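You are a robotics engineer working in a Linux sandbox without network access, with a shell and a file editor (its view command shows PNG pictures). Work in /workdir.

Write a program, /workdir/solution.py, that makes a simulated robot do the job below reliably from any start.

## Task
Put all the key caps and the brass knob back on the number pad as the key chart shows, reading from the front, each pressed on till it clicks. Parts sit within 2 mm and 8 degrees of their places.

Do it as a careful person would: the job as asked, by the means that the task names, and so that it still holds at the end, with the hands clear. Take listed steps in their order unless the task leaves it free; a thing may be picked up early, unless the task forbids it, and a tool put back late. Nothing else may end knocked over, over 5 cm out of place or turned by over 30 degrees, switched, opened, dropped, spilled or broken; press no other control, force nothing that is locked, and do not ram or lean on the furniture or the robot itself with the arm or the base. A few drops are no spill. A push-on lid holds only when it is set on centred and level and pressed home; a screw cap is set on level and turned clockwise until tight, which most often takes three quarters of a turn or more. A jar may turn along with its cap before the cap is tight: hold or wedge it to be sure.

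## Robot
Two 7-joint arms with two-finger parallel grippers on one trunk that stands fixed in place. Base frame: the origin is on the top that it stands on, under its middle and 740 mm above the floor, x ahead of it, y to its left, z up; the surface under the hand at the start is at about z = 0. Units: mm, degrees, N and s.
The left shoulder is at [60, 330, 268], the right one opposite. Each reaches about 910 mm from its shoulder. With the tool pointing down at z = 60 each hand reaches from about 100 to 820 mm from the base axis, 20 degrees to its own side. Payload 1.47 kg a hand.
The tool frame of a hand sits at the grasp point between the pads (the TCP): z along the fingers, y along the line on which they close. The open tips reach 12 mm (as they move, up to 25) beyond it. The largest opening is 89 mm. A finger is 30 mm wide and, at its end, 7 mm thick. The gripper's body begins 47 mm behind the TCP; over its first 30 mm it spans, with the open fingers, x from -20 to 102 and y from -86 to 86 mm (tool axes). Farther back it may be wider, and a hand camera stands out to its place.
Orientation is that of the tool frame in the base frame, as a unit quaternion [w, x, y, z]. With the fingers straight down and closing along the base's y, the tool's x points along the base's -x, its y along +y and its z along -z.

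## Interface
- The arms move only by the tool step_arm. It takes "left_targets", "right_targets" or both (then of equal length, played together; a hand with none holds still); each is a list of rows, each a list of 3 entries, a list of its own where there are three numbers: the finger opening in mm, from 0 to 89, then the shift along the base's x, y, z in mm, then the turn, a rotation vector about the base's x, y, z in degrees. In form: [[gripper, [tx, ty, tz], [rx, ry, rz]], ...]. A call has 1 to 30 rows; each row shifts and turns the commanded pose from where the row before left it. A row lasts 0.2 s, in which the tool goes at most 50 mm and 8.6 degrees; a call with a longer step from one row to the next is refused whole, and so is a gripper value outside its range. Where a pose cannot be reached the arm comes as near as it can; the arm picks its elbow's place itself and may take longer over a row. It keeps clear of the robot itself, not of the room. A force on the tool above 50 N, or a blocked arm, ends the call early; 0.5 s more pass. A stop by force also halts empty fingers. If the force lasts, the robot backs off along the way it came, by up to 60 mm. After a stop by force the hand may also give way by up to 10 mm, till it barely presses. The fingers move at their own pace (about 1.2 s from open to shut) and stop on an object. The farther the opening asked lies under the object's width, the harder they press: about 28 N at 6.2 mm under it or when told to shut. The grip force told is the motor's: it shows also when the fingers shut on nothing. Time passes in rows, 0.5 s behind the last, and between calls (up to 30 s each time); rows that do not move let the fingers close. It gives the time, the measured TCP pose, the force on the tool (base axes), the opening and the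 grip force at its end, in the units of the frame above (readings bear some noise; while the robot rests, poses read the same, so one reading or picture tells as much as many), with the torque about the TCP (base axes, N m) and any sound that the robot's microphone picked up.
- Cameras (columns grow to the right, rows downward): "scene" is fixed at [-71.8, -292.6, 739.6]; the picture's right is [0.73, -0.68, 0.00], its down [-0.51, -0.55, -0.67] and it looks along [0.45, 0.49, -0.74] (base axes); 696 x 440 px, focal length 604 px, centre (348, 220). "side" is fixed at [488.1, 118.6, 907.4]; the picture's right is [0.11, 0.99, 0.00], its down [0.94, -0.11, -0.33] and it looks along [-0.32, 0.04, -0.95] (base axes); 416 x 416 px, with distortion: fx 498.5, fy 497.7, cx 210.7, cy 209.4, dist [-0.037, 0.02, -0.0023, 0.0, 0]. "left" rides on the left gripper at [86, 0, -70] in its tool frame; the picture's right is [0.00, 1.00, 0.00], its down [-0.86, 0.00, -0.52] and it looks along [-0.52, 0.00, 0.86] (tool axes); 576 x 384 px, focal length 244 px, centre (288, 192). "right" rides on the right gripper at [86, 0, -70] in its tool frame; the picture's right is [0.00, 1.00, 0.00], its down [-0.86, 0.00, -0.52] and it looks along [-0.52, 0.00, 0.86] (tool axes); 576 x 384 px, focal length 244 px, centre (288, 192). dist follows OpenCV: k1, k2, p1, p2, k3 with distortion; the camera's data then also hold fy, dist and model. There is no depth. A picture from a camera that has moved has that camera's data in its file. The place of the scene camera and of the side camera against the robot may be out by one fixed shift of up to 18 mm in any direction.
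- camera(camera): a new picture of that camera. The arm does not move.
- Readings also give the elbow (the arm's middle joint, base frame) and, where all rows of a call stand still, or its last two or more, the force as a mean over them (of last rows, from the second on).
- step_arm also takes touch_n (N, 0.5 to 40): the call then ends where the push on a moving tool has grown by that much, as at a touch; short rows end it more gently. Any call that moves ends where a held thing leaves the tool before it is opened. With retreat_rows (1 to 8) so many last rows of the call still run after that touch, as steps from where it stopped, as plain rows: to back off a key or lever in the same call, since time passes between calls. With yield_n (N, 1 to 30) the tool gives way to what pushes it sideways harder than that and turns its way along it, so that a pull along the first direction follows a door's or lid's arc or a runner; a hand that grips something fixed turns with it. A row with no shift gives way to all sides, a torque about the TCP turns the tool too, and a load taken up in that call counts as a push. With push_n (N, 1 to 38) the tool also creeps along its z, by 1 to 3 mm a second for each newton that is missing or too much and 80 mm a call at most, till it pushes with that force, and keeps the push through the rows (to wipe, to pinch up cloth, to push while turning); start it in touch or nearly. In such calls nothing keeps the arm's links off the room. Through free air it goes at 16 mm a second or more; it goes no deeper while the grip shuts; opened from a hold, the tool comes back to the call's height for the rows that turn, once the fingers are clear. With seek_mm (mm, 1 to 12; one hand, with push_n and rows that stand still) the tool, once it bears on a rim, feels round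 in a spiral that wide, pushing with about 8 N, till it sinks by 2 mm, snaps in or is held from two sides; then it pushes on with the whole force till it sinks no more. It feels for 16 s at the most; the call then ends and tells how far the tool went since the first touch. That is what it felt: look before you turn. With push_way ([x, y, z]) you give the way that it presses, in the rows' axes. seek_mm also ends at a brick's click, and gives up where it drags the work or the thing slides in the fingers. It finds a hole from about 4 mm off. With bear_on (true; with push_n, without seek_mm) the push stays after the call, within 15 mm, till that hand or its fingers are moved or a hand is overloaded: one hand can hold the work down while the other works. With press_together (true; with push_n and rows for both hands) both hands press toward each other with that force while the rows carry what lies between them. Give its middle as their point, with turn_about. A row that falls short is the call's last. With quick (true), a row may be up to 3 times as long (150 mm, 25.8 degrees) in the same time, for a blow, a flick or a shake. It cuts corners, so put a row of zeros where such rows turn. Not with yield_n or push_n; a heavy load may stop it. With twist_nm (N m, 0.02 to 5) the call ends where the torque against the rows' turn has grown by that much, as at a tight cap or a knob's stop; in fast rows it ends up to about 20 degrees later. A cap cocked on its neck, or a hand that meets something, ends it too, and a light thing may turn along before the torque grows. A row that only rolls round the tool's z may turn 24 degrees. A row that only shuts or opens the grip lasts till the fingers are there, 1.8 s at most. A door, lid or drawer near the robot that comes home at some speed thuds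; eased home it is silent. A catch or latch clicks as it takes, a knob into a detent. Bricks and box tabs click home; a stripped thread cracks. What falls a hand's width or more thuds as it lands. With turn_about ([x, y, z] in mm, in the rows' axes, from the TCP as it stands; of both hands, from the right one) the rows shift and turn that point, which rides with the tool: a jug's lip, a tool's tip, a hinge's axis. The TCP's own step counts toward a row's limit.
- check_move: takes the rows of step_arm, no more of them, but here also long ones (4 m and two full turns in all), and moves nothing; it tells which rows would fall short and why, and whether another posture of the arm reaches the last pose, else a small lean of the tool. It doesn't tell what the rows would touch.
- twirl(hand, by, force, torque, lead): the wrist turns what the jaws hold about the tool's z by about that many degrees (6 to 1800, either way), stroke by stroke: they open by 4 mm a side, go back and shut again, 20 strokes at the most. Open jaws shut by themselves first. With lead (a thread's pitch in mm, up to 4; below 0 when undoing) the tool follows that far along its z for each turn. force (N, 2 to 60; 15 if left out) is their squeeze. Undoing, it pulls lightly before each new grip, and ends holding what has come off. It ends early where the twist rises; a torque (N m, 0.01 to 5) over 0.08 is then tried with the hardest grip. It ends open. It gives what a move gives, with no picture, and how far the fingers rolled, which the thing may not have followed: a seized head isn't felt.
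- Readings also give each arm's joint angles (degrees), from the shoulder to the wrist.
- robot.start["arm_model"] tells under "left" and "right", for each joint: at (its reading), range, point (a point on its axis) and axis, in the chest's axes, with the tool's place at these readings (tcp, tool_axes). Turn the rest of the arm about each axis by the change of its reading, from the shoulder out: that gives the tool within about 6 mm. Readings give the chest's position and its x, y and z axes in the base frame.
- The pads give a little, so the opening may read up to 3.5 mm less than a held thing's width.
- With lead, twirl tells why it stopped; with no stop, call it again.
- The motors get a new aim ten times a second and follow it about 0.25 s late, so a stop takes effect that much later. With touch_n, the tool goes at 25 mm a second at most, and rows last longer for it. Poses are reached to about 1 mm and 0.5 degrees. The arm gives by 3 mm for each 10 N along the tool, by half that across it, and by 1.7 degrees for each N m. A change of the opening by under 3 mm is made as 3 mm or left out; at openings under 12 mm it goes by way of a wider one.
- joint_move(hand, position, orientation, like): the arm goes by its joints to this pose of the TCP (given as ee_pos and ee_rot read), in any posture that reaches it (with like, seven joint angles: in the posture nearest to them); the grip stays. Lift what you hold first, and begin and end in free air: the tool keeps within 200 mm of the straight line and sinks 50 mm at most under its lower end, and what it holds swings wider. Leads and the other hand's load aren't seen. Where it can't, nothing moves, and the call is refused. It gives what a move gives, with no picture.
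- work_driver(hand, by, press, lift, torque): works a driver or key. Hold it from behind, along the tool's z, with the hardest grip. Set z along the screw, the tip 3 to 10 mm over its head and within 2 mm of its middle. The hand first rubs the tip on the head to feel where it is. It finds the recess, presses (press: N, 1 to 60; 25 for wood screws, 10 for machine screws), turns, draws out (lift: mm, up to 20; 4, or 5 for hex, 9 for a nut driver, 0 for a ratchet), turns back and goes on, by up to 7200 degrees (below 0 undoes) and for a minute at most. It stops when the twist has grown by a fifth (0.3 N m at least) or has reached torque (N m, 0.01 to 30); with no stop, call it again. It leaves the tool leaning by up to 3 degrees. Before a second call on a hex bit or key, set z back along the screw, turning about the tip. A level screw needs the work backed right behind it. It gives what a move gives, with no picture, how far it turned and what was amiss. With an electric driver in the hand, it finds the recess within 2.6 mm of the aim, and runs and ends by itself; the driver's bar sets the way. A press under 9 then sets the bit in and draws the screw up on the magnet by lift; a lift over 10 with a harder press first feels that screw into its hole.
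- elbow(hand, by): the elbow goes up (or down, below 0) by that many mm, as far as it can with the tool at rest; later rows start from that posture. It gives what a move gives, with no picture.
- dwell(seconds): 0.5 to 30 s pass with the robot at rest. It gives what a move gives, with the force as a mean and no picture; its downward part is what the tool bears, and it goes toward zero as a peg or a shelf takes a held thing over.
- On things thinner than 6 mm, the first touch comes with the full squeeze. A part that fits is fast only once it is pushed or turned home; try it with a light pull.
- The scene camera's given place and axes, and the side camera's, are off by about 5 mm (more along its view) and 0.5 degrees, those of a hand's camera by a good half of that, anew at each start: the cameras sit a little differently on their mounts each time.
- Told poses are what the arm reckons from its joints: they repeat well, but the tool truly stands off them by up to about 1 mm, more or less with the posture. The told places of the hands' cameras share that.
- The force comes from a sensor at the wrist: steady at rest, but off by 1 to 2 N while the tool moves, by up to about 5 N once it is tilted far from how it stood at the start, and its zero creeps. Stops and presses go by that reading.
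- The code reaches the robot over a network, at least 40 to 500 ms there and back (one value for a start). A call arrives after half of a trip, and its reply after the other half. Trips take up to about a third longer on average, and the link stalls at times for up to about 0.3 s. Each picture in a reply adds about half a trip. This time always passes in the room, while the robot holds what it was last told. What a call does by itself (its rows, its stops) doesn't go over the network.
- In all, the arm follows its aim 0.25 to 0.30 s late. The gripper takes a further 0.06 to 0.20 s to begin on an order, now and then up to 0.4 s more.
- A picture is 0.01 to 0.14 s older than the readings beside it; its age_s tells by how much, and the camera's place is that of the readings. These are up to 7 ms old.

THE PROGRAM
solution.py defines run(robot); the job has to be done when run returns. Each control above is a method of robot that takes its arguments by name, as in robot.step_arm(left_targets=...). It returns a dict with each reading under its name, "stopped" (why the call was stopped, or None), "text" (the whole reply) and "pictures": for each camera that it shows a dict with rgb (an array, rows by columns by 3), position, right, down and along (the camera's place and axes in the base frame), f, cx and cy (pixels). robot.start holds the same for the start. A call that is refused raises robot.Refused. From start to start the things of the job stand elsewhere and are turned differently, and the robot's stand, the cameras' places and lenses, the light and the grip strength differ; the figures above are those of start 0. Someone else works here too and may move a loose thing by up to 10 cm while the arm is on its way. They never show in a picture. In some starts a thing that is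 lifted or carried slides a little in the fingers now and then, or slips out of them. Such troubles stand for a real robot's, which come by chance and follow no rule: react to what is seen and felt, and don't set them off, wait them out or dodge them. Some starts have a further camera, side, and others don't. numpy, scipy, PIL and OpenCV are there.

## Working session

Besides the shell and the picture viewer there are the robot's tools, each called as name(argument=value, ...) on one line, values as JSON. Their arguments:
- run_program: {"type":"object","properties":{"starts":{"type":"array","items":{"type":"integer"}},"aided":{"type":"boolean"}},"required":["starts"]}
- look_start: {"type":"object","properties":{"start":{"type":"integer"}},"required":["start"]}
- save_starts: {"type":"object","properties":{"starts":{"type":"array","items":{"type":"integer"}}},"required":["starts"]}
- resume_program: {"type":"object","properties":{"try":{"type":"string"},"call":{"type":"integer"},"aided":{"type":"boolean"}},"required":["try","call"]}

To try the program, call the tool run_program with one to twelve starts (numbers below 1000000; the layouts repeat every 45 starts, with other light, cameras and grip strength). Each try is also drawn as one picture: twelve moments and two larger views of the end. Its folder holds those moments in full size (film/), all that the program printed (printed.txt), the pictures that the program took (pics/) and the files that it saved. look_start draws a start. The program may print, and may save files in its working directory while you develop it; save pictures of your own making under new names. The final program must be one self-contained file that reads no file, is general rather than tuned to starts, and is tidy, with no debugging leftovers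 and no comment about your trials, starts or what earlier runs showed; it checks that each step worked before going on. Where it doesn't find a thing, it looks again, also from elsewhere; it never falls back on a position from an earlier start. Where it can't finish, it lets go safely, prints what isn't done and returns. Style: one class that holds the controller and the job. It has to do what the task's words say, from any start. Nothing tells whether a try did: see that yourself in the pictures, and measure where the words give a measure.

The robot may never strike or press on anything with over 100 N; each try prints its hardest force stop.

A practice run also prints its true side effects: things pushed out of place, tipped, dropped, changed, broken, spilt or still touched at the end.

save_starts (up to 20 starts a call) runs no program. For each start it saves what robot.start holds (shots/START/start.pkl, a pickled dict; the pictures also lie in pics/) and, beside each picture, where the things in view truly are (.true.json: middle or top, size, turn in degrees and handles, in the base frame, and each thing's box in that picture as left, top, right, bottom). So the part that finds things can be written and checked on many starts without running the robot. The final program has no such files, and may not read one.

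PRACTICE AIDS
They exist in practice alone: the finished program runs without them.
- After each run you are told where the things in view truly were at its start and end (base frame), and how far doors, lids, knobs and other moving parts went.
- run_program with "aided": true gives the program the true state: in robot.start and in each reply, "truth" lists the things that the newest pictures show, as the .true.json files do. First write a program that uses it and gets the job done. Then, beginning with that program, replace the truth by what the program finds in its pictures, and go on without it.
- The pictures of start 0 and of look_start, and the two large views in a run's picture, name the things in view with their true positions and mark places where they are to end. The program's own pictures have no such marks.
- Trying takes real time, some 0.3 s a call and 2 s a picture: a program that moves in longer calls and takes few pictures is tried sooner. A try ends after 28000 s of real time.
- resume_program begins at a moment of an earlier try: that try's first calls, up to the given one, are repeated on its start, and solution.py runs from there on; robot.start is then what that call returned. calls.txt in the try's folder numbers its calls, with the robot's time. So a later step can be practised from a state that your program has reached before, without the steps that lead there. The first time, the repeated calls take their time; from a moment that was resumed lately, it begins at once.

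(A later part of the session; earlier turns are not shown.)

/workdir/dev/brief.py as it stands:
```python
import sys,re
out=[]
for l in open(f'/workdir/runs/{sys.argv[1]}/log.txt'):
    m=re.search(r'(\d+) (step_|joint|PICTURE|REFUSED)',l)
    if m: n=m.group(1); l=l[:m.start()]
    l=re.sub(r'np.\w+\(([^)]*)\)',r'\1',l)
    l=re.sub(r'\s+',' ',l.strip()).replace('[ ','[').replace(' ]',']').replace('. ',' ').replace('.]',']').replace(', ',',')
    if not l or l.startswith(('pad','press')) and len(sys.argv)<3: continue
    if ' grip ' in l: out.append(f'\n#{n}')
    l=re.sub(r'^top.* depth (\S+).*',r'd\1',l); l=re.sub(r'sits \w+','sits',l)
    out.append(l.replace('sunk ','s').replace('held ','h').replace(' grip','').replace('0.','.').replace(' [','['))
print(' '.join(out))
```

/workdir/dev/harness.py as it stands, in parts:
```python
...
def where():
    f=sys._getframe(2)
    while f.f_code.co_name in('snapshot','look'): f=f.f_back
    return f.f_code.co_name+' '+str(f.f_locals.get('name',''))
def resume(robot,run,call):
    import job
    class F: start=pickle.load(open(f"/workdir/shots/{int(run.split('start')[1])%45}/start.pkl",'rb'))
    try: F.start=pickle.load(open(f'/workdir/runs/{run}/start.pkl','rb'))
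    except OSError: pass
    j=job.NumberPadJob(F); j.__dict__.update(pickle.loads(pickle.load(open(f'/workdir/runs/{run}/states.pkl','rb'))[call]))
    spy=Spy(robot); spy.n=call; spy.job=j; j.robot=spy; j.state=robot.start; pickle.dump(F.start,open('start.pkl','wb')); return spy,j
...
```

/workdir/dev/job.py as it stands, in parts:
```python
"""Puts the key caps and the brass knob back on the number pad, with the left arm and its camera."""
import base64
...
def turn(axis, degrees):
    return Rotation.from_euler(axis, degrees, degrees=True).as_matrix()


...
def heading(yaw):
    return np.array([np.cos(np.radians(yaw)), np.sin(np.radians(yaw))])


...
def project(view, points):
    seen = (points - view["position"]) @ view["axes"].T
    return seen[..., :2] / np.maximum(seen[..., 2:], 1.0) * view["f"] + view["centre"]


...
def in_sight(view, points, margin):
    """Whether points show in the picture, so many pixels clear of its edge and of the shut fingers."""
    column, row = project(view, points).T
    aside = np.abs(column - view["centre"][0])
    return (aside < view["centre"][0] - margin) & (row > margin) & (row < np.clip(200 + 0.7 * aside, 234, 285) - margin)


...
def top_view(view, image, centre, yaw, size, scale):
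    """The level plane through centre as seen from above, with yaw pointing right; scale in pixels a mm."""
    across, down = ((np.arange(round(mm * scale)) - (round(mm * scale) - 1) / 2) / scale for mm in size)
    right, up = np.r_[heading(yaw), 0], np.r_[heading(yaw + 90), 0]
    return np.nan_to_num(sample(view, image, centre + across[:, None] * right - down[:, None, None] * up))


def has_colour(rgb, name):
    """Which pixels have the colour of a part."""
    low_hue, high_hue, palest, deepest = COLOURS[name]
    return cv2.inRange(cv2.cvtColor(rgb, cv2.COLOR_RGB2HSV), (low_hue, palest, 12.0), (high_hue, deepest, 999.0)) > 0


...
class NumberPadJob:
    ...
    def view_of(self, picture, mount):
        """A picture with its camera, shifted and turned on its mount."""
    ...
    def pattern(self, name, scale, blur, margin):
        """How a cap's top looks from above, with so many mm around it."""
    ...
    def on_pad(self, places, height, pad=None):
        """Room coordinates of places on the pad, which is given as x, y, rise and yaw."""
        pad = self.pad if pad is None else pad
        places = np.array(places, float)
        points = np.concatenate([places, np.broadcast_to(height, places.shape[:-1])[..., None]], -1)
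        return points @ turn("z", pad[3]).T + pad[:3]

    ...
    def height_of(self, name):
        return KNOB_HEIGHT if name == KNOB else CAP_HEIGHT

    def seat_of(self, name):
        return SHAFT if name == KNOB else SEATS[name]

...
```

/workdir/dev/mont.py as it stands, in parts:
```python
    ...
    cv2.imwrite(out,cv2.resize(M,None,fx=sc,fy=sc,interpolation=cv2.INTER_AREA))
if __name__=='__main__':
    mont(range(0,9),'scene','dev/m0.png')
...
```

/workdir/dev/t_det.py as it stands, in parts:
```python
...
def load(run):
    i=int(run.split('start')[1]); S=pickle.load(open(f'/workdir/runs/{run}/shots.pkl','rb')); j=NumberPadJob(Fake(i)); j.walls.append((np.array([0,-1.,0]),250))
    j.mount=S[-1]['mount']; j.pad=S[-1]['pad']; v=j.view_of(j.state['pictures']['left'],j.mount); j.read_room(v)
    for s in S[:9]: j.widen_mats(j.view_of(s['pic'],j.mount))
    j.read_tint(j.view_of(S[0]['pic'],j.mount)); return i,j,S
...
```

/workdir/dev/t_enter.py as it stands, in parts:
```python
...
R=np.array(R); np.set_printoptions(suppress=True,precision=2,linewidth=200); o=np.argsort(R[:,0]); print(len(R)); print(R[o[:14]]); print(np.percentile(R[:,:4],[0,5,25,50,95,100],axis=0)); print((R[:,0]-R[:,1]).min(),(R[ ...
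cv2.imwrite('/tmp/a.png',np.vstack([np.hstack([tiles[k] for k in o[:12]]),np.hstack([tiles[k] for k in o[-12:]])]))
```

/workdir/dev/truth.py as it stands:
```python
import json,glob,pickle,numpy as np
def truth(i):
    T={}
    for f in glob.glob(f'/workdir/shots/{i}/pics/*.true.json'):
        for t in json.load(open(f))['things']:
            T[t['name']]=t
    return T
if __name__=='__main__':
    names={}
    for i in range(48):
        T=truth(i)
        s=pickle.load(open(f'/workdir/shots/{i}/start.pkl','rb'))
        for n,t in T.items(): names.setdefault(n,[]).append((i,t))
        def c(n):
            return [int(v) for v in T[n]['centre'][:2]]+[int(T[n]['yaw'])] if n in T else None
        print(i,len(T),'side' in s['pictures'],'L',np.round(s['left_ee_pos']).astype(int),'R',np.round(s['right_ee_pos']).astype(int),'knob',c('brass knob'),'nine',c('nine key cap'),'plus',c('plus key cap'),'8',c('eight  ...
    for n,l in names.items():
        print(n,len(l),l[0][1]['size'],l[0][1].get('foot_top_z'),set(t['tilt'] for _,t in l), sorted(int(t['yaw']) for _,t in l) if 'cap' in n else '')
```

```bash
cd /workdir/dev; cat > /tmp/e.py <<'E'
import pickle,numpy as np
from scipy.spatial.transform import Rotation
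np.set_printoptions(suppress=True,precision=1)
S=pickle.load(open('/workdir/runs/029_start38/shots.pkl','rb'))
for k in range(18,25):
    s=S[k]; t=[t for t in s['truth'] if 'lock key' in t['name']][0]
    R=Rotation.from_quat(np.roll(s['state']['left_ee_rot'],-1)).as_matrix(); p=(t['centre']-np.array(s['state']['left_ee_pos']))@R
    pic=s['pic']
    print(k,s['tag'],t['centre'],t['yaw'],t['tilt'],p,pic.get('age_s'),s['state']['left_opening'])
E
python /tmp/e.py; python brief.py 029_start38; python brief.py 028_start57 | grep -E "lock|nine|enter"; python brief.py 028_start5 | grep -E "lock|nine"; grep -B28 "did not stay" ../runs/029_start38/log.txt | head -15 | cut -c1-150
```

```text
18 grasp lock [272.0, 478.0, 10.0] -99.0 0 [ 0.7  0.6 75.8] 0.039 0.0
19 set_on lock [273.0, 478.0, 10.0] -100.0 0 [-0.4 -0.7 24.3] 0.045 17.1
20 set_on lock [331.0, 274.0, 56.0] -86.0 1 [-0.3 -0.2 24. ] 0.034 17.1
21 lower_onto_stem lock [326.0, 304.0, 35.0] -86.0 1 [-0.5 -0.1 24.4] 0.028 17.1
22 skew_on_stem lock [323.0, 303.0, 31.0] -85.0 44 [32.8  0.9 44.9] 0.028 0.0
23 grasp divide [323.0, 303.0, 31.0] -85.0 44 [  2.7 176.2  54.8] 0.028 0.0
24 truth divide [323.0, 303.0, 31.0] -85.0 44 [ 7.8 19.1 77.9] 0.035 25.2
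calib[-2.01 -.38 1.38 -.34 .22 -0 295.25 271.18 4.54][.34 .44 .34 .54] .36[17,16,17,17,17,17,17,17] 
#44 five (0,0,0) .16 d7.32 h.96[.5 0] h.94[-.4 .3] s[-0 .1 -2.5] 56.8 sits .97[.2 .1] -.7 
#71 lock (90,0,0) 1.6 d7.22 h.9[.5 .2] h.88[-5.8 -1.2] s[.2 0 -0] 59.4 h.88[6.2 .9] sits .57[2.9 -.9] -2.6 lock: it did not stay on its stem 
#110 divide (90,0,0) .51 d7.22 
#138 minus (0,0,0) .23 d6.92 
#163 knob (270,0,0) .25 d1.24 
#191 two (0,0,0) .46 d7.52 
#218 nine (180,0,0) 1.01 d6.92
#45 lock (270,0,0) 2.57 d7.32 h.89[.8 -.2] h.91[-.7 -0] s[.3 .6 -2.8] 56.5 sits .93[.3 .4] .0 
#363 nine (90,0,0) 1.23 d6.92 h.89[.4 -0] h.9[.5 -.1] s[.2 .2 3.3] 63.0 h.92[.3 -.2] sits .94[0 .2] -.3 
#529 enter (90,0,0) .53 enter: it is no longer where it was seen 
#536 enter (270,0,0) 1.15 d6.82 h.81[-.1 -.6] h.67[2.6 -.3] s[.4 .3 -.2] 62.4 h.62[.6 0] enter: it has shifted in the fingers 
#579 enter (180,0,0) .62 enter: it is no longer where it was seen 
#585 enter (90,0,0) 1.17 d6.52 h.83[-.5 -.1] h.84[.5 -.1] s[.4 -.1 2.4] 62.5 h.79[-.2 .1] sits .9[-.3 -.3] -1.4 
#42 lock None 4.0 
#382 nine (0,0,0) 1.69 d7.32 h.94[.3 .4] h.92[3.5 -.2] s[.3 .2 -.6] 62.4 h.93[-0 .4] sits .93[-.1 .6] 1.3 
#576 lock None 4.0 
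#576 lock (180,7,-10) .96 d6.5 
#601 lock (180,0,0) .14 d7.32 h.89[.2 .1] h.9[2.9 -.1] s[.1 -.2 .3] 62.5 h.89[.4 .1] sits .94[.1 -.1] -.4 
88 joint t 145.6 [386.5, 487.1, 124.2] F [-0.3, 0.8, 1.0] op 17.1 23.4 q [  91   47 -113  158   73   47   86] 1 cl [50 59 22 93] 
89 joint t 146.7 [427.2, 486.5, 137.8] F [-0.1, 0.2, 0.8] op 17.1 23.0 q [  93   42 -110  156   83   37   83] 1 cl [ 52  65  24 107] 
90 joint t 147.7 [456.5, 484.0, 150.4] F [-0.3, 0.2, 0.9] op 17.1 23.4 q [  94   38 -107  153   93   27   79] 1 cl [ 33  74  27 120] 
91 joint t 148.8 [472.0, 480.2, 157.4] F [-0.2, 0.1, 1.3] op 17.1 22.9 q [  96   33 -104  151  103   17   75] 1 cl [ 23  86  29 128] 
92 joint t 149.8 [474.7, 471.9, 157.9] F [0.1, 0.0, 1.2] op 17.1 23.0 q [  97   28 -101  149  114    6   70] 0 cl [ 21 102  31 129] 
93 joint t 150.9 [466.6, 457.9, 153.4] F [0.2, 0.1, 1.3] op 17.1 23.8 q [ 99  22 -98 146 123  -3  67] 1 cl [ 27 119  34 124] 
94 joint t 151.9 [446.7, 434.9, 141.7] F [0.0, 0.4, 0.8] op 17.1 23.4 q [101  17 -94 145 130 -13  67] 5 cl [ 40 136  35 112] 
95 joint t 153.0 [432.7, 406.7, 125.6] F [0.3, 0.6, 1.0] op 17.1 23.1 q [102   9 -92 143 135 -20  61] 1 cl [ 47 154  37  96] 
96 joint t 154.0 [415.4, 377.3, 112.7] F [0.3, 0.7, 0.9] op 17.1 23.2 q [104   1 -91 142 137 -25  60] 1 cl [ 60 155  37  83] 
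97 joint t 155.0 [396.3, 347.9, 104.0] F [0.1, 0.4, 0.8] op 17.1 22.6 q [107  -5 -90 141 137 -31  61] 0 cl [ 76 141  37  74] 
98 joint t 156.0 [375.8, 320.5, 100.5] F [-0.1, 0.3, 0.3] op 17.1 23.6 q [110 -13 -89 140 138 -38  61] 0 cl [ 93 126  36  70] 
99 joint t 157.0 [352.9, 295.5, 100.7] F [0.0, -0.2, 0.2] op 17.1 23.5 q [112 -22 -87 140 138 -44  62] 0 cl [ 65 113  36  70] 
100 joint t 158.0 [330.6, 273.8, 105.5] F [0.0, 0.4, -0.1] op 17.1 23.4 q [114 -29 -85 139 140 -50  62] 0 cl [ 45 102  34  75] 
101 step_ t 158.8 [330.6, 274.1, 80.0] F [-0.1, 0.1, -0.1] op 17.1 23.6 q [120 -28 -92 141 137 -46  64]  cl [ 53 101  37  50] 
102 PICTURE 20 set_on lock
```

```bash
cd /workdir/dev; cat > /tmp/e.py <<'E'
import pickle,numpy as np,glob,os
from scipy.spatial.transform import Rotation
np.set_printoptions(suppress=True,precision=2)
for d in sorted(glob.glob('/workdir/runs/02[89]*')):
  S=pickle.load(open(d+'/shots.pkl','rb')); P=[]
  for k,s in enumerate(S):
    R=Rotation.from_quat(np.roll(s['state']['left_ee_rot'],-1)).as_matrix(); pic=s['pic']
    A=np.array([pic['right'],pic['down'],pic['along']])
    tip=np.array(s['state']['left_ee_pos'])+R@[0,0,20]
    P.append(A@(tip-pic['position']))
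  P=np.array(P); D=P-np.median(P,0); n=np.linalg.norm(D,axis=1)
  print(os.path.basename(d),np.percentile(n,[50,90]),[(k,S[k]['tag'],round(float(n[k]),1)) for k in np.nonzero(n>0.8)[0]])
E
python /tmp/e.py; ls ../runs/029_start38/pics | head -3;  python -c "
import pickle
S=pickle.load(open('/workdir/runs/029_start38/shots.pkl','rb')); print({k:v for k,v in S[20]['pic'].items() if k!='rgb'}); print(S[20]['state'])"
```

```text
028_start2 [0.25 0.48] [(np.int64(10), 'search ', 0.8)]
028_start35 [0.28 0.46] []
028_start5 [0.28 0.54] [(np.int64(11), 'search ', 0.9), (np.int64(12), 'search ', 0.9), (np.int64(16), 'set_on divide', 1.0)]
028_start57 [0.3  0.49] [(np.int64(11), 'search ', 0.8), (np.int64(60), 'set_on eight', 0.9)]
029_start0 [0.27 0.49] []
029_start1 [0.32 0.46] []
029_start10 [0.3  0.63] [(np.int64(1), 'calibrate ', 0.9), (np.int64(11), 'search ', 1.2)]
029_start13 [0.35 0.57] [(np.int64(11), 'search ', 0.9)]
029_start17 [0.32 0.53] [(np.int64(13), 'search ', 1.1)]
029_start21 [0.29 0.65] [(np.int64(10), 'search ', 0.9)]
029_start26 [0.3  0.46] []
029_start31 [0.26 0.49] []
029_start38 [0.28 0.45] [(np.int64(32), 'fallen minus', 1.0)]
029_start4 [0.25 0.41] []
029_start44 [0.3  0.43] []
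029_start8 [0.3  0.49] [(np.int64(15), 'set_on minus', 0.8), (np.int64(22), 'grasp plus', 0.9)]
000_left.json
000_left.png
000_right.json
{'position': array([244.4, 267.8, 149.1]), 'right': array([-0.0792,  0.9968,  0.0016]), 'down': array([0.8511, 0.0668, 0.5209]), 'along': array([ 0.5192,  0.0427, -0.8536]), 'f': 244.0, 'cx': 288.0, 'cy': 192.0, 'age_s': 0.034}
{'stopped': None, 'text': "t: 158.8\nleft_ee_pos: [330.6, 274.1, 80.0]\nleft_ee_rot: [0.002, -0.04, 0.999, 0.002]\nleft_wrist_force: [-0.1, 0.1, -0.1]\nleft_moment: [-0.03, -0.02, 0.0]\nleft_opening: 17.1\nleft_grasp_force: 23.6\nleft_joint angles: [120.3, -28.9, -92.6, 141.1, 137.4, -46.0, 64.4]\nleft_elbow: [178.0, 428.0, 523.1]\nright_ee_pos: [340.7, -338.8, 339.9]\nright_ee_rot: [0.001, 0.001, 1.0, -0.001]\nright_wrist_force: [0.2, 0.1, -0.2]\nright_moment: [0.0, 0.02, 0.01]\nright_opening: 88.9\nright_grasp_force: 0.1\nright_joint angles: [21.3, -40.7, -15.3, 131.8, -10.0, 87.7, -169.9]\nright_elbow: [-76.9, -398.1, 522.8]\nleft joints allow a turn about the tool's z of: [270.0, -150.0]\nchest position: [0.1, -0.1, 268.1]\nchest axes: [[1.0, 0.0, 0.0], [0.0, 1.0, 0.0], [0.0, 0.0, 1.0]]", 't': 158.8, 'left_ee_pos': [330.6, 274.1, 80.0], 'left_ee_rot': [0.002, -0.04, 0.999, 0.002], 'left_wrist_force': [-0.1, 0.1, -0.1], 'left_moment': [-0.03, -0.02, 0.0], 'left_opening': 17.1, 'left_grasp_force': 23.6, 'left_joint angles': [120.3, -28.9, -92.6, 141.1, 137.4, -46.0, 64.4], 'left_elbow': [178.0, 428.0, 523.1], 'right_ee_pos': [340.7, -338.8, 339.9], 'right_ee_rot': [0.001, 0.001, 1.0, -0.001], 'right_wrist_force': [0.2, 0.1, -0.2], 'right_moment': [0.0, 0.02, 0.01], 'right_opening': 88.9, 'right_grasp_force': 0.1, 'right_joint angles': [21.3, -40.7, -15.3, 131.8, -10.0, 87.7, -169.9], 'right_elbow': [-76.9, -398.1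, 522.8], "left joints allow a turn about the tool's z of": [270.0, -150.0], 'chest position': [0.1, -0.1, 268.1], 'chest axes': [[1.0, 0.0, 0.0], [0.0, 1.0, 0.0], [0.0, 0.0, 1.0]]}
```

```bash
cd /workdir/dev; cat > falls.py <<'E'
import sys; sys.path.insert(0,'/workdir/dev')
from job import *
import pickle,glob,os,time
np.set_printoptions(suppress=True,precision=2,linewidth=200)
def tname(n): return 'brass knob' if n=='knob' else n+' key cap'
def cases(prefix='029'):
    out=[]
    for d in sorted(glob.glob(f'/workdir/runs/{prefix}*')):
        S=pickle.load(open(d+'/shots.pkl','rb')); st=pickle.load(open(d+'/states.pkl','rb'))
        class R: start=pickle.load(open(d+'/start.pkl','rb'))
        names=list(dict.fromkeys(s['tag'].split()[1] for s in S if s['tag'].startswith('fallen')))
        for i,n in enumerate(names):
            ss=[s for s in S if s['tag']=='fallen '+n]; j=NumberPadJob(R); j.__dict__.update(pickle.loads(st[ss[0]['n']-1]))
            T={t['name']:t for t in ss[-1]['truth']}
            out.append(dict(run=os.path.basename(d),name=n,j=j,pics=[s['pic'] for s in ss],t=T[tname(n)],T=T,before=names[:i],shots=S))
    return out
if __name__=='__main__':
    C=cases(); rows=[]; a,b=int(sys.argv[1]),int(sys.argv[2]); print(len(C),[len(c['pics']) for c in C])
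    for k,c in list(enumerate(C))[a:b]:
        j=c['j']; t=[]
        for p in c['pics']:
            v=j.view_of(p,j.mount); u=project(v,np.array(c['t']['centre'])); t.append(cv2.resize(cv2.getRectSubPix(p['rgb'],(70,70),tuple(u)),None,fx=2,fy=2,interpolation=cv2.INTER_CUBIC))
        while len(t)<4: t.append(t[0]*0)
        r=np.hstack(t); cv2.putText(r,f"{k} {c['name']} {c['t']['tilt']}",(3,12),0,0.45,(255,255,0)); rows.append(r)
    while len(rows)%3: rows.append(rows[0]*0)
    cv2.imwrite('/tmp/a.png',np.vstack([np.hstack(rows[i:i+3]) for i in range(0,len(rows),3)])[...,::-1])
E
python falls.py 0 27
```

```text
52 [4, 4, 4, 4, 4, 4, 4, 4, 4, 4, 4, 4, 4, 4, 4, 4, 4, 4, 4, 4, 4, 4, 4, 4, 4, 4, 4, 4, 4, 4, 4, 4, 4, 4, 4, 4, 4, 4, 4, 4, 4, 1, 4, 4, 4, 4, 4, 4, 4, 4, 4, 4]
```

View /tmp/a.png

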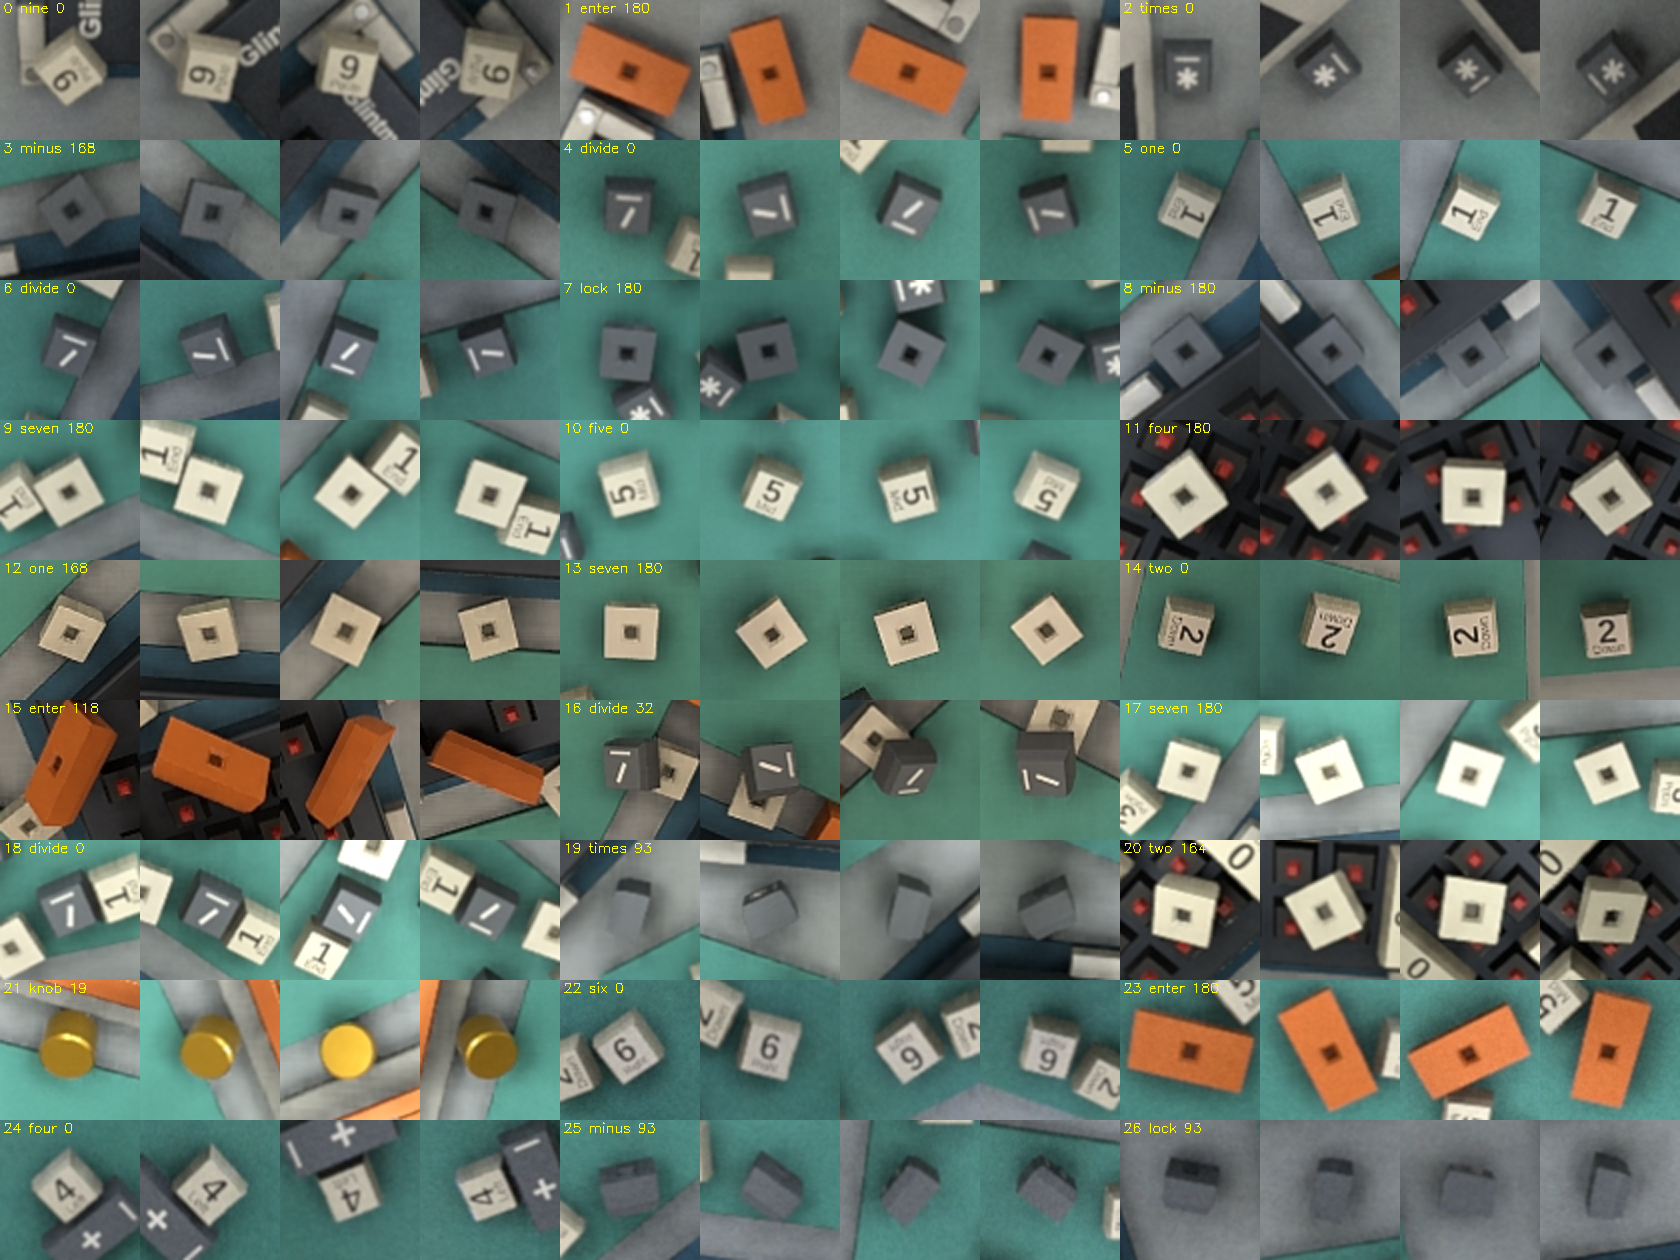

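```bash
cd /workdir/dev; cat > /tmp/e.py <<'E'
import sys; sys.path.insert(0,'/workdir/dev')
from t_det import *
i,j,S=load('028_start57')
T=[]
for z in (3,12,19):
    im=np.mean([top_view(v,v['rgb'],j.on_pad((10,0),z),j.pad[3],(180,140),3.2) for v in [j.view_of(S[k]['pic'],j.mount) for k in (1,3,5,7)]],0)
    im=np.clip(im*1.4,0,255).astype(np.uint8)
    for x in range(-70,100,10): cv2.line(im,(int((x+80)*3.2),0),(int((x+80)*3.2),12 if x%50 else 25),(255,255,0))
    for y in range(-60,70,10): cv2.line(im,(0,int((70-y)*3.2)),(12 if y%50 else 25,int((70-y)*3.2)),(255,255,0))
    T.append(im)
cv2.imwrite('/tmp/b.png',np.hstack(T)[...,::-1])
E
python /tmp/e.py; python falls.py 27 52 >/dev/null
```

```text
(no output)
```

View /tmp/b.png

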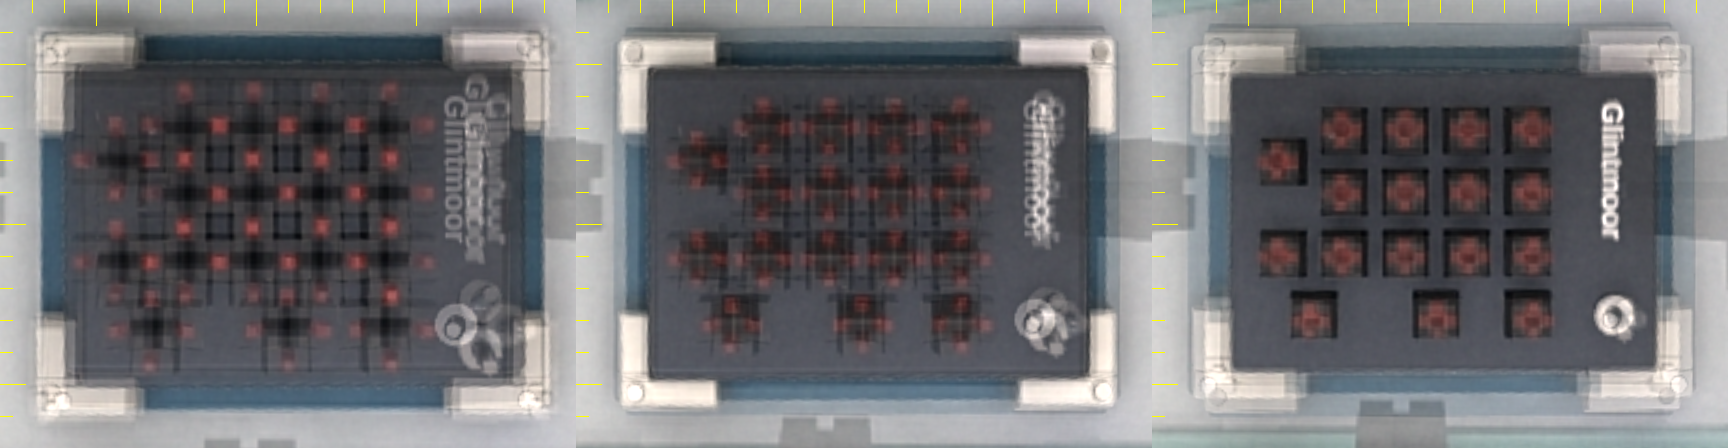

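View /tmp/a.png

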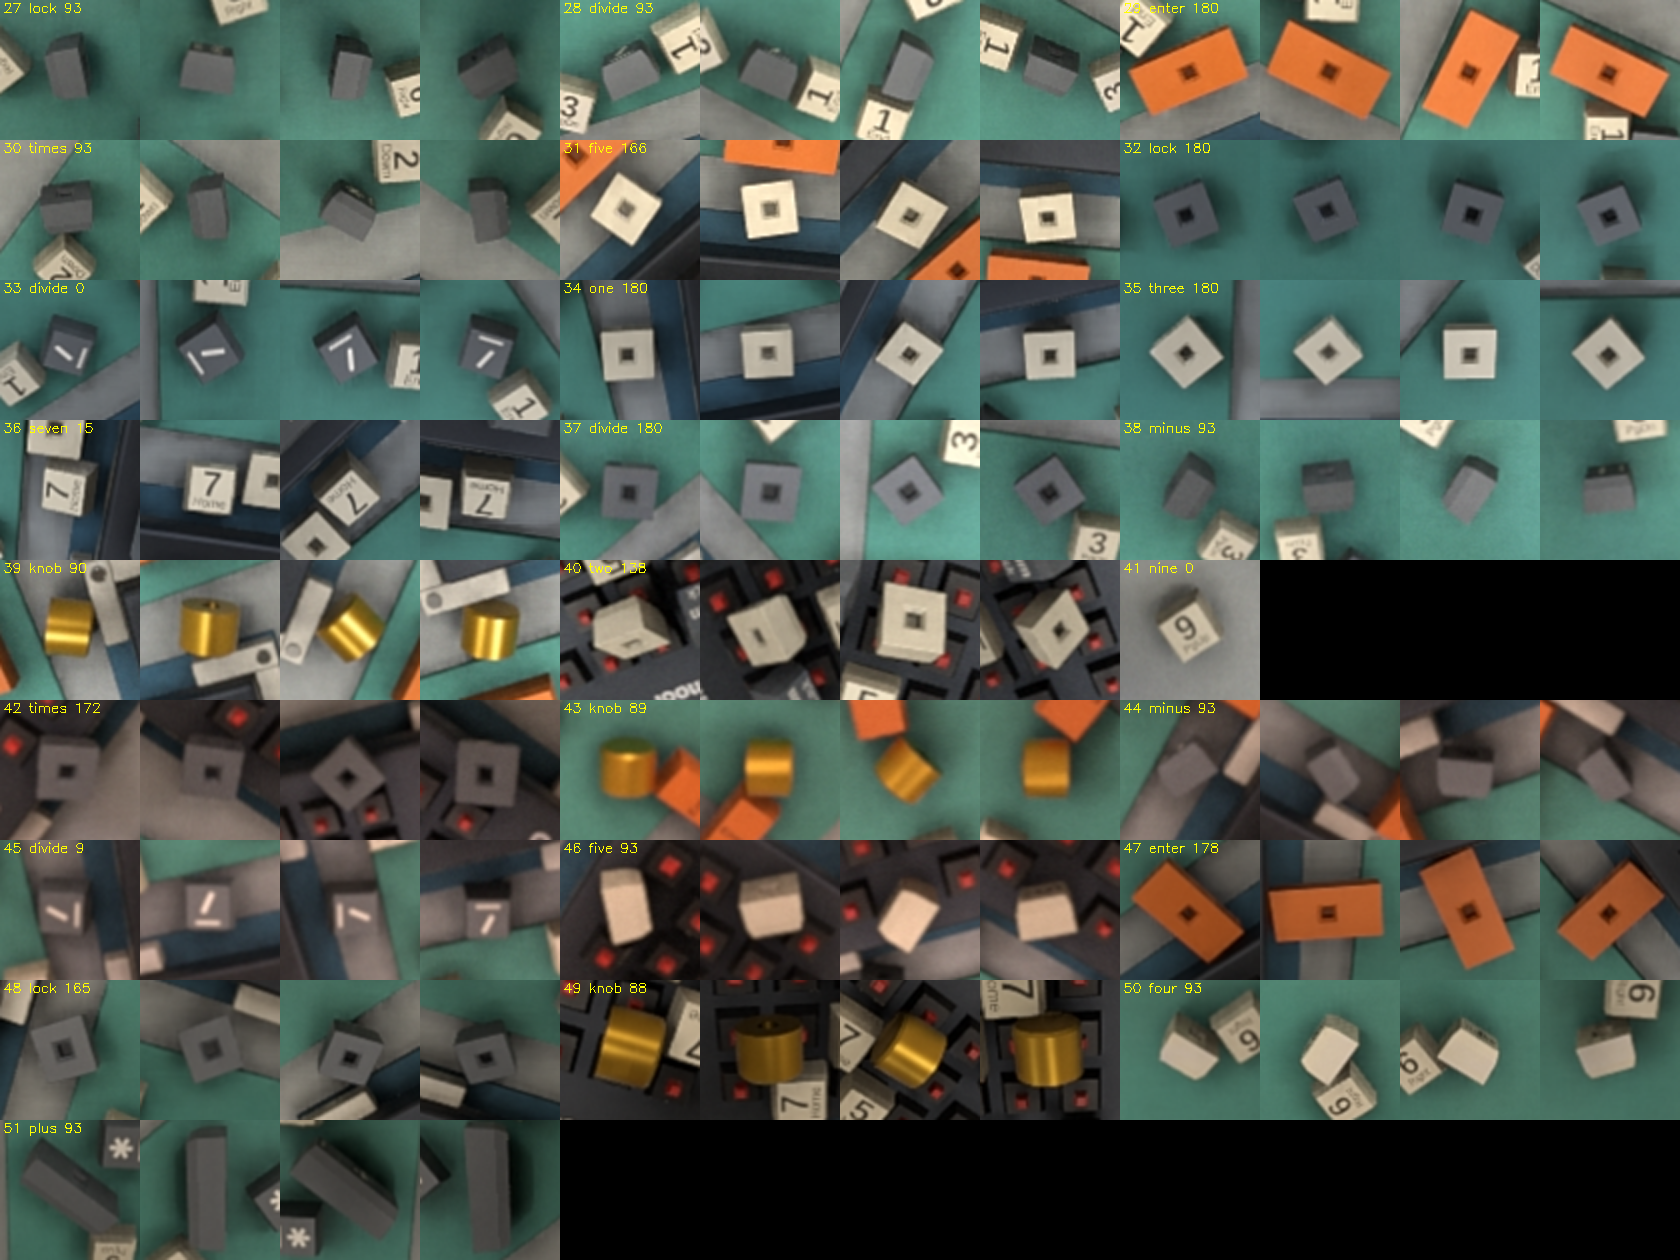

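```bash
cd /workdir/dev; cat > est.py <<'E'
from falls import *
from scipy.spatial import ConvexHull
Solid=namedtuple("Solid","half corners normals edges sides points faces shades")
P=dict(edge=0.08,gap=1.5,colour=1.0,tex=1.5,crease=0.0)
# x, y, half length, half width, height on the pad
PAD_BLOCKS=[(11,0,78,58,3),(11,0,67,47,19),(*SHAFT,6,6,22),(*SHAFT,3,3,SHAFT_TOP)]
PAD_BLOCKS+=[(11+x,y,15,15,13) for x in(-63,63) for y in(-43,43)]
PAD_BLOCKS+=[(*seat,half,half,h) for seat in SEATS.values() for half,h in((7,25),(2.5,STEM_TOP))]
def relief(self,points,besides=None):
    """How high the known things stand under the points."""
    def inside(points,centre,yaw,half): return (np.abs((points[...,:2]-centre[:2])@turn("z",yaw)[:2,:2])<half).all(-1)
    blocks=[(self.on_pad((x,y),h),self.pad[3],half) for x,y,*half,h in PAD_BLOCKS]
    for centre,size,yaw in map(cv2.minAreaRect,self.mats): blocks.append((np.r_[centre,MAT_TOP],yaw,np.array(size)/2))
    tops=[(n,p,y) for n,(_,p,y) in self.loose.items() if n!=besides]+[(n,self.on_pad(self.seat_of(n),SEATED_TOP),self.pad[3]-90) for n in self.seated]
    blocks+=[(p,y,np.add(TOPS[n],2)/2) for n,p,y in tops]
    return np.max([c[2]*inside(points,c,y,h) for c,y,h in blocks],0)
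def solid(self,name):
    height=self.height_of(name)
    if name==KNOB:
        ring=heading(np.arange(0,360,22.5)).T/2; rings=[(20.2,0),(20.2,height-1.5),(17.5,height)]
    else:
        ring=np.array([(1,1),(-1,1),(-1,-1),(1,-1)])/2; foot=np.add(TOPS[name],SKIRT); rings=[(foot,0),(foot,5.5),(TOPS[name],height)]
    corners=np.vstack([np.c_[ring*size,np.full(len(ring),z-height/2)] for size,z in rings]); half=corners.max(0)
    hull=ConvexHull(corners); planes,face_of=np.unique(hull.equations.round(3)+0.0,axis=0,return_inverse=True)
    pairs=[(a,b) for a,near in enumerate(hull.neighbors) for b in near if face_of[a]<face_of[b]]
    edges=corners[[np.intersect1d(hull.simplices[a],hull.simplices[b]) for a,b in pairs]]
    points=[]
    for axis,pitch in((0,3),(1,3),(2,1.7)):
        spans=[np.linspace(1.8-h,h-1.8,round(2*h/pitch)-1) if i!=axis else (-h,h) for i,h in enumerate(half)]
        points.append(np.stack(np.meshgrid(*spans),-1).reshape(-1,3))
    points=np.vstack(points); depth=points@planes[:,:3].T/-planes[:,3]
    faces=depth.argmax(1); points/=depth.max(1,keepdims=True)
    shades=np.ones(len(points)); top,under=planes[faces,2]>.99,planes[faces,2]<-.99
    shades[under]=np.interp(np.linalg.norm(points[under,:2],2 if name==KNOB else 6,axis=1),(1.5,3.6),(0.4,1))
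    if name!=KNOB:
        pat=self.pattern(name,4,0.7,1); r,c=(np.array(pat.shape)[:,None]/2+4*points[top,1::-1].T*[[-1],[1]]).astype(int); shades[top]=pat[r,c]
    return Solid(half,corners,planes[:,:3],edges,face_of[np.array(pairs)],points,faces,shades)
def prepare(view,name):
    rgb=cv2.GaussianBlur(view["rgb"],(0,0),0.7)
    return dict(view,log=np.log(rgb+10),grey=view['grey']+5,odd=1-np.float32(has_colour(rgb,name)))
def likeness(views,S,centres,rots,gap=1.5,every=1,detail=False):
    total=np.zeros((3,len(centres))); count=np.zeros(len(centres))
    points,faces,shades=S.points[::every],S.faces[::every],S.shades[::every]
    member=np.float32(faces[:,None]==np.arange(len(S.normals))); member/=np.maximum(member.sum(0),1)
    shades=np.float32(shades/(shades@member)[faces])
    for view in views:
        seen=in_sight(view,centres,16)
        if not seen.any(): continue
        c,R=centres[seen],rots[seen]
        K=np.array([[view['f'],0,view['centre'][0]-.5],[0,view['f'],view['centre'][1]-.5],[0,0,1]])@view['axes']
        M=np.float32(np.dstack([K@R,(c-view['position'])@K.T])).transpose(1,0,2)
        def pixels(p):
            x,y,z=M@np.float32(np.c_[p,np.ones(len(p))].T); return np.array([x/z,y/z])
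        def read(im,p): return cv2.remap(im,p[0],p[1],cv2.INTER_LINEAR,borderMode=cv2.BORDER_REPLICATE)
        eye=np.einsum('ni,nij->nj',view['position']-c,R); eye/=np.linalg.norm(eye,axis=1,keepdims=True)
        facing=np.float32(eye@S.normals.T-0.05)
        a,b=pixels(S.edges[:,0]),pixels(S.edges[:,1]); length=np.hypot(*(b-a))+1e-3
        n=np.array([a[1]-b[1],b[0]-a[0]])*(gap/length)
        step=sum(read(view['log'],a+t*(b-a)+n)-read(view['log'],a+t*(b-a)-n) for t in(.15,.38,.62,.85))/4 if P.get('mean') else None
        if step is None:
            ct=[np.linalg.norm(read(view['log'],a+t*(b-a)+n)-read(view['log'],a+t*(b-a)-n),axis=2) for t in(.15,.5,.85)]
            sup=sum(k/(k+P['edge']) for k in ct)/3
        else:
            k=np.linalg.norm(step,axis=2); sup=k/(k+P['edge'])
        vis=facing[:,S.sides]>0
        w=length*((vis[...,0]!=vis[...,1])+P['crease']*vis.all(2))
        e=(w*sup).sum(1)/w.sum(1)
        p=pixels(points); w=np.maximum(facing,0)[:,faces]; w/=w.sum(1,keepdims=True)
        g=read(view['grey'],p); g/=(g@member)[:,faces]
        total[:,seen]+=[e,(w*read(view['odd'],p)).sum(1),(w*(np.abs(g-shades)-P.get('bonus',.5)*np.abs(shades-1))).sum(1)]; count+=seen
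    if detail: return (total/count).T
    return np.where(count>=2,np.array([1,-P['colour'],-P['tex']])@total/(count+0.15),-9)
def fit_solid(self,views,name,spot,reach,rng,log=False):
    S=solid(self,name); views=[prepare(v,name) for v in views]
    grid=spot+np.mgrid[-reach:reach:2,-reach:reach:2].reshape(2,-1).T
    floor=cv2.erode(np.float32(relief(self,grid,name).reshape(reach,-1)),np.ones((3,3))).ravel()
    cells=np.vstack([np.c_[grid,floor+z] for z in (5,7,9,11,13,18)])
    odd=np.zeros(len(cells)); count=np.zeros(len(cells))
    for v in views:
        seen=in_sight(v,cells,16); c,r=project(v,cells[seen]).astype(int).T
        odd[seen]=np.maximum(odd[seen],cv2.blur(v['odd'],(13,13))[r,c]); count+=seen
    cells=cells[(odd<.3)&(count>=2)]
    if not len(cells): return -9,np.zeros(3),np.eye(3),0
    N=min(30000,30*len(cells))
    C=cells[rng.integers(len(cells),size=N)]
    R=(Rotation.from_euler('z',rng.uniform(0,360,(N,1)),degrees=True)*Rotation.from_rotvec(rng.normal(0,1,(N,3))*rng.choice([0,.4],(N,1),p=[.7,.3]))).as_matrix()@CUBE[rng.integers(24,size=N)]
    sc=likeness(views,S,C,R,2.5,7)
    for it,(keep,sig,gap,every) in enumerate([(400,1.5,2.5,7),(200,1.2,2,7),(100,1,2,3),(60,.8,1.5,1),(40,.6,1.5,1),(30,.5,1.2,1),(20,.4,1.2,1),(12,.3,1.2,1),(8,.3,1.2,1),(8,.2,1.2,1)]):
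        o=np.argsort(-sc); key=np.c_[C[o,:2]//5,np.round(R[o,:,2])]
        o=o[np.sort(np.unique(key,axis=0,return_index=True)[1])][:keep]
        k=max(12,1500//keep); C=np.repeat(C[o],k,0); R=np.repeat(R[o],k,0); n=len(C)
        s=sig*np.tile(np.linspace(0,1.3,k),len(o))[:,None]
        C=C+rng.normal(0,1,(n,3))*s; R=Rotation.from_rotvec(rng.normal(0,.1,(n,3))*s).as_matrix()@R
        sym=CUBE[np.abs(np.abs(CUBE@S.half)-S.half).max(1)<1]
        flip=(rng.random(n)<.25)&(s[:,0]>0); R[flip]=R[flip]@sym[rng.integers(len(sym),size=flip.sum())]
        sc=likeness(views,S,C,R,gap,every)
    b=sc.argmax()
    return sc[b],C[b],R[b],(len(cells),likeness(views,S,C[b:b+1],R[b:b+1],1.2,1,True)[0])
CUBE=Rotation.create_group('O').as_matrix()
def setup(c):
    j=c['j']
    for n in c['before']:
        t=c['T'][tname(n)]; j.loose[n]=(1,np.r_[t['centre'][:2],t['foot_top_z'][1]],t['yaw'])
    for n in list(TOPS):
        t=c['T'].get(tname(n))
        if t and n!=c['name'] and n not in j.seated: j.loose[n]=(1,np.r_[t['centre'][:2],t['foot_top_z'][1]],t['yaw'])
    return j,[j.view_of(p,j.mount) for p in c['pics']]
def draw(c,j,views,ce,R):
    S=solid(j,c['name']); t=[]
    for v,p in zip(views,c['pics']):
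        u=project(v,ce); im=cv2.resize(cv2.getRectSubPix(p['rgb'],(70,70),tuple(u-.5)),None,fx=2,fy=2,interpolation=cv2.INTER_CUBIC)
        f=(v['position']-ce)@R@S.normals.T>8
        for e,s in zip(S.edges,S.sides):
            if f[s].any():
                a,b=((project(v,e@R.T+ce)-u)*2+69.5); cv2.line(im,tuple((a*16).astype(int)),tuple((b*16).astype(int)),(255,0,255) if e[:,2].min()>3 else (255,255,0),1,cv2.LINE_AA,4)
        t.append(im)
    while len(t)<4: t.append(t[0]*0)
    return np.hstack(t[:4])
if __name__=='__main__':
    reach=int(sys.argv[1]); P.update(eval('dict(%s)'%sys.argv[2])) if len(sys.argv)>2 else 0
    C=cases(); rows=[]; good=[]; t0=time.time()
    for k,c in enumerate(C):
        if len(c['pics'])<2 or len(sys.argv)>3 and str(k) not in sys.argv[3].split(','): continue
        j,views=setup(c); t=c['t']; rng=np.random.default_rng(k)
        sc,ce,R,info=fit_solid(j,views,c['name'],np.array(t['centre'][:2]),reach,rng)
        tilt=np.degrees(np.arccos(R[2,2])); d=ce-t['centre']
        ok=np.linalg.norm(d)<2.2 and abs(tilt-t['tilt'])<10
        if ok: good.append(sc)
        else:
            print(k,c['name'],'%.2f'%sc,d.round(1),round(tilt),t['tilt'],info)
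            if sc>-9: r=draw(c,j,views,ce,R); cv2.putText(r,f"{k} {c['name']}",(3,12),0,0.45,(255,255,0)); rows.append(r)
    print(len(good),np.percentile(good,[0,10,50,100]),round(time.time()-t0),'s')
    rows=rows[:18]
    while len(rows)%3: rows.append(rows[0]*0)
    if rows: cv2.imwrite('/tmp/a.png',np.vstack([np.hstack(rows[i:i+3]) for i in range(0,len(rows),3)])[...,::-1])
E
python est.py 24
```

```text
3 minus 0.75 [-1.1 -0.  -2.2] 177 168 (853, array([ 0.74,  0.  , -0.02]))
14 two 0.64 [ 0.1 -1.2 -3.3] 171 0 (136, array([0.87, 0.04, 0.11]))
16 divide 0.58 [-18.1  14.3 -14.2] 139 32 (1031, array([0.78, 0.03, 0.1 ]))
18 divide 0.92 [23.7  7.8 -0.5] 177 0 (573, array([ 0.92,  0.01, -0.02]))
28 divide 0.62 [25.5  5.3 -7.1] 75 93 (302, array([0.8 , 0.01, 0.1 ]))
30 times 0.64 [23.7  7.8 -5.7] 163 93 (1202, array([0.87, 0.01, 0.13]))
38 minus 0.66 [10.8 24.9 -5.1] 154 93 (201, array([0.82, 0.01, 0.09]))
45 divide 0.72 [-0.8 -2.1 -1. ] 4 9 (982, array([0.77, 0.02, 0.  ]))
43 [0.5  0.61 0.78 0.95] 33 s
```

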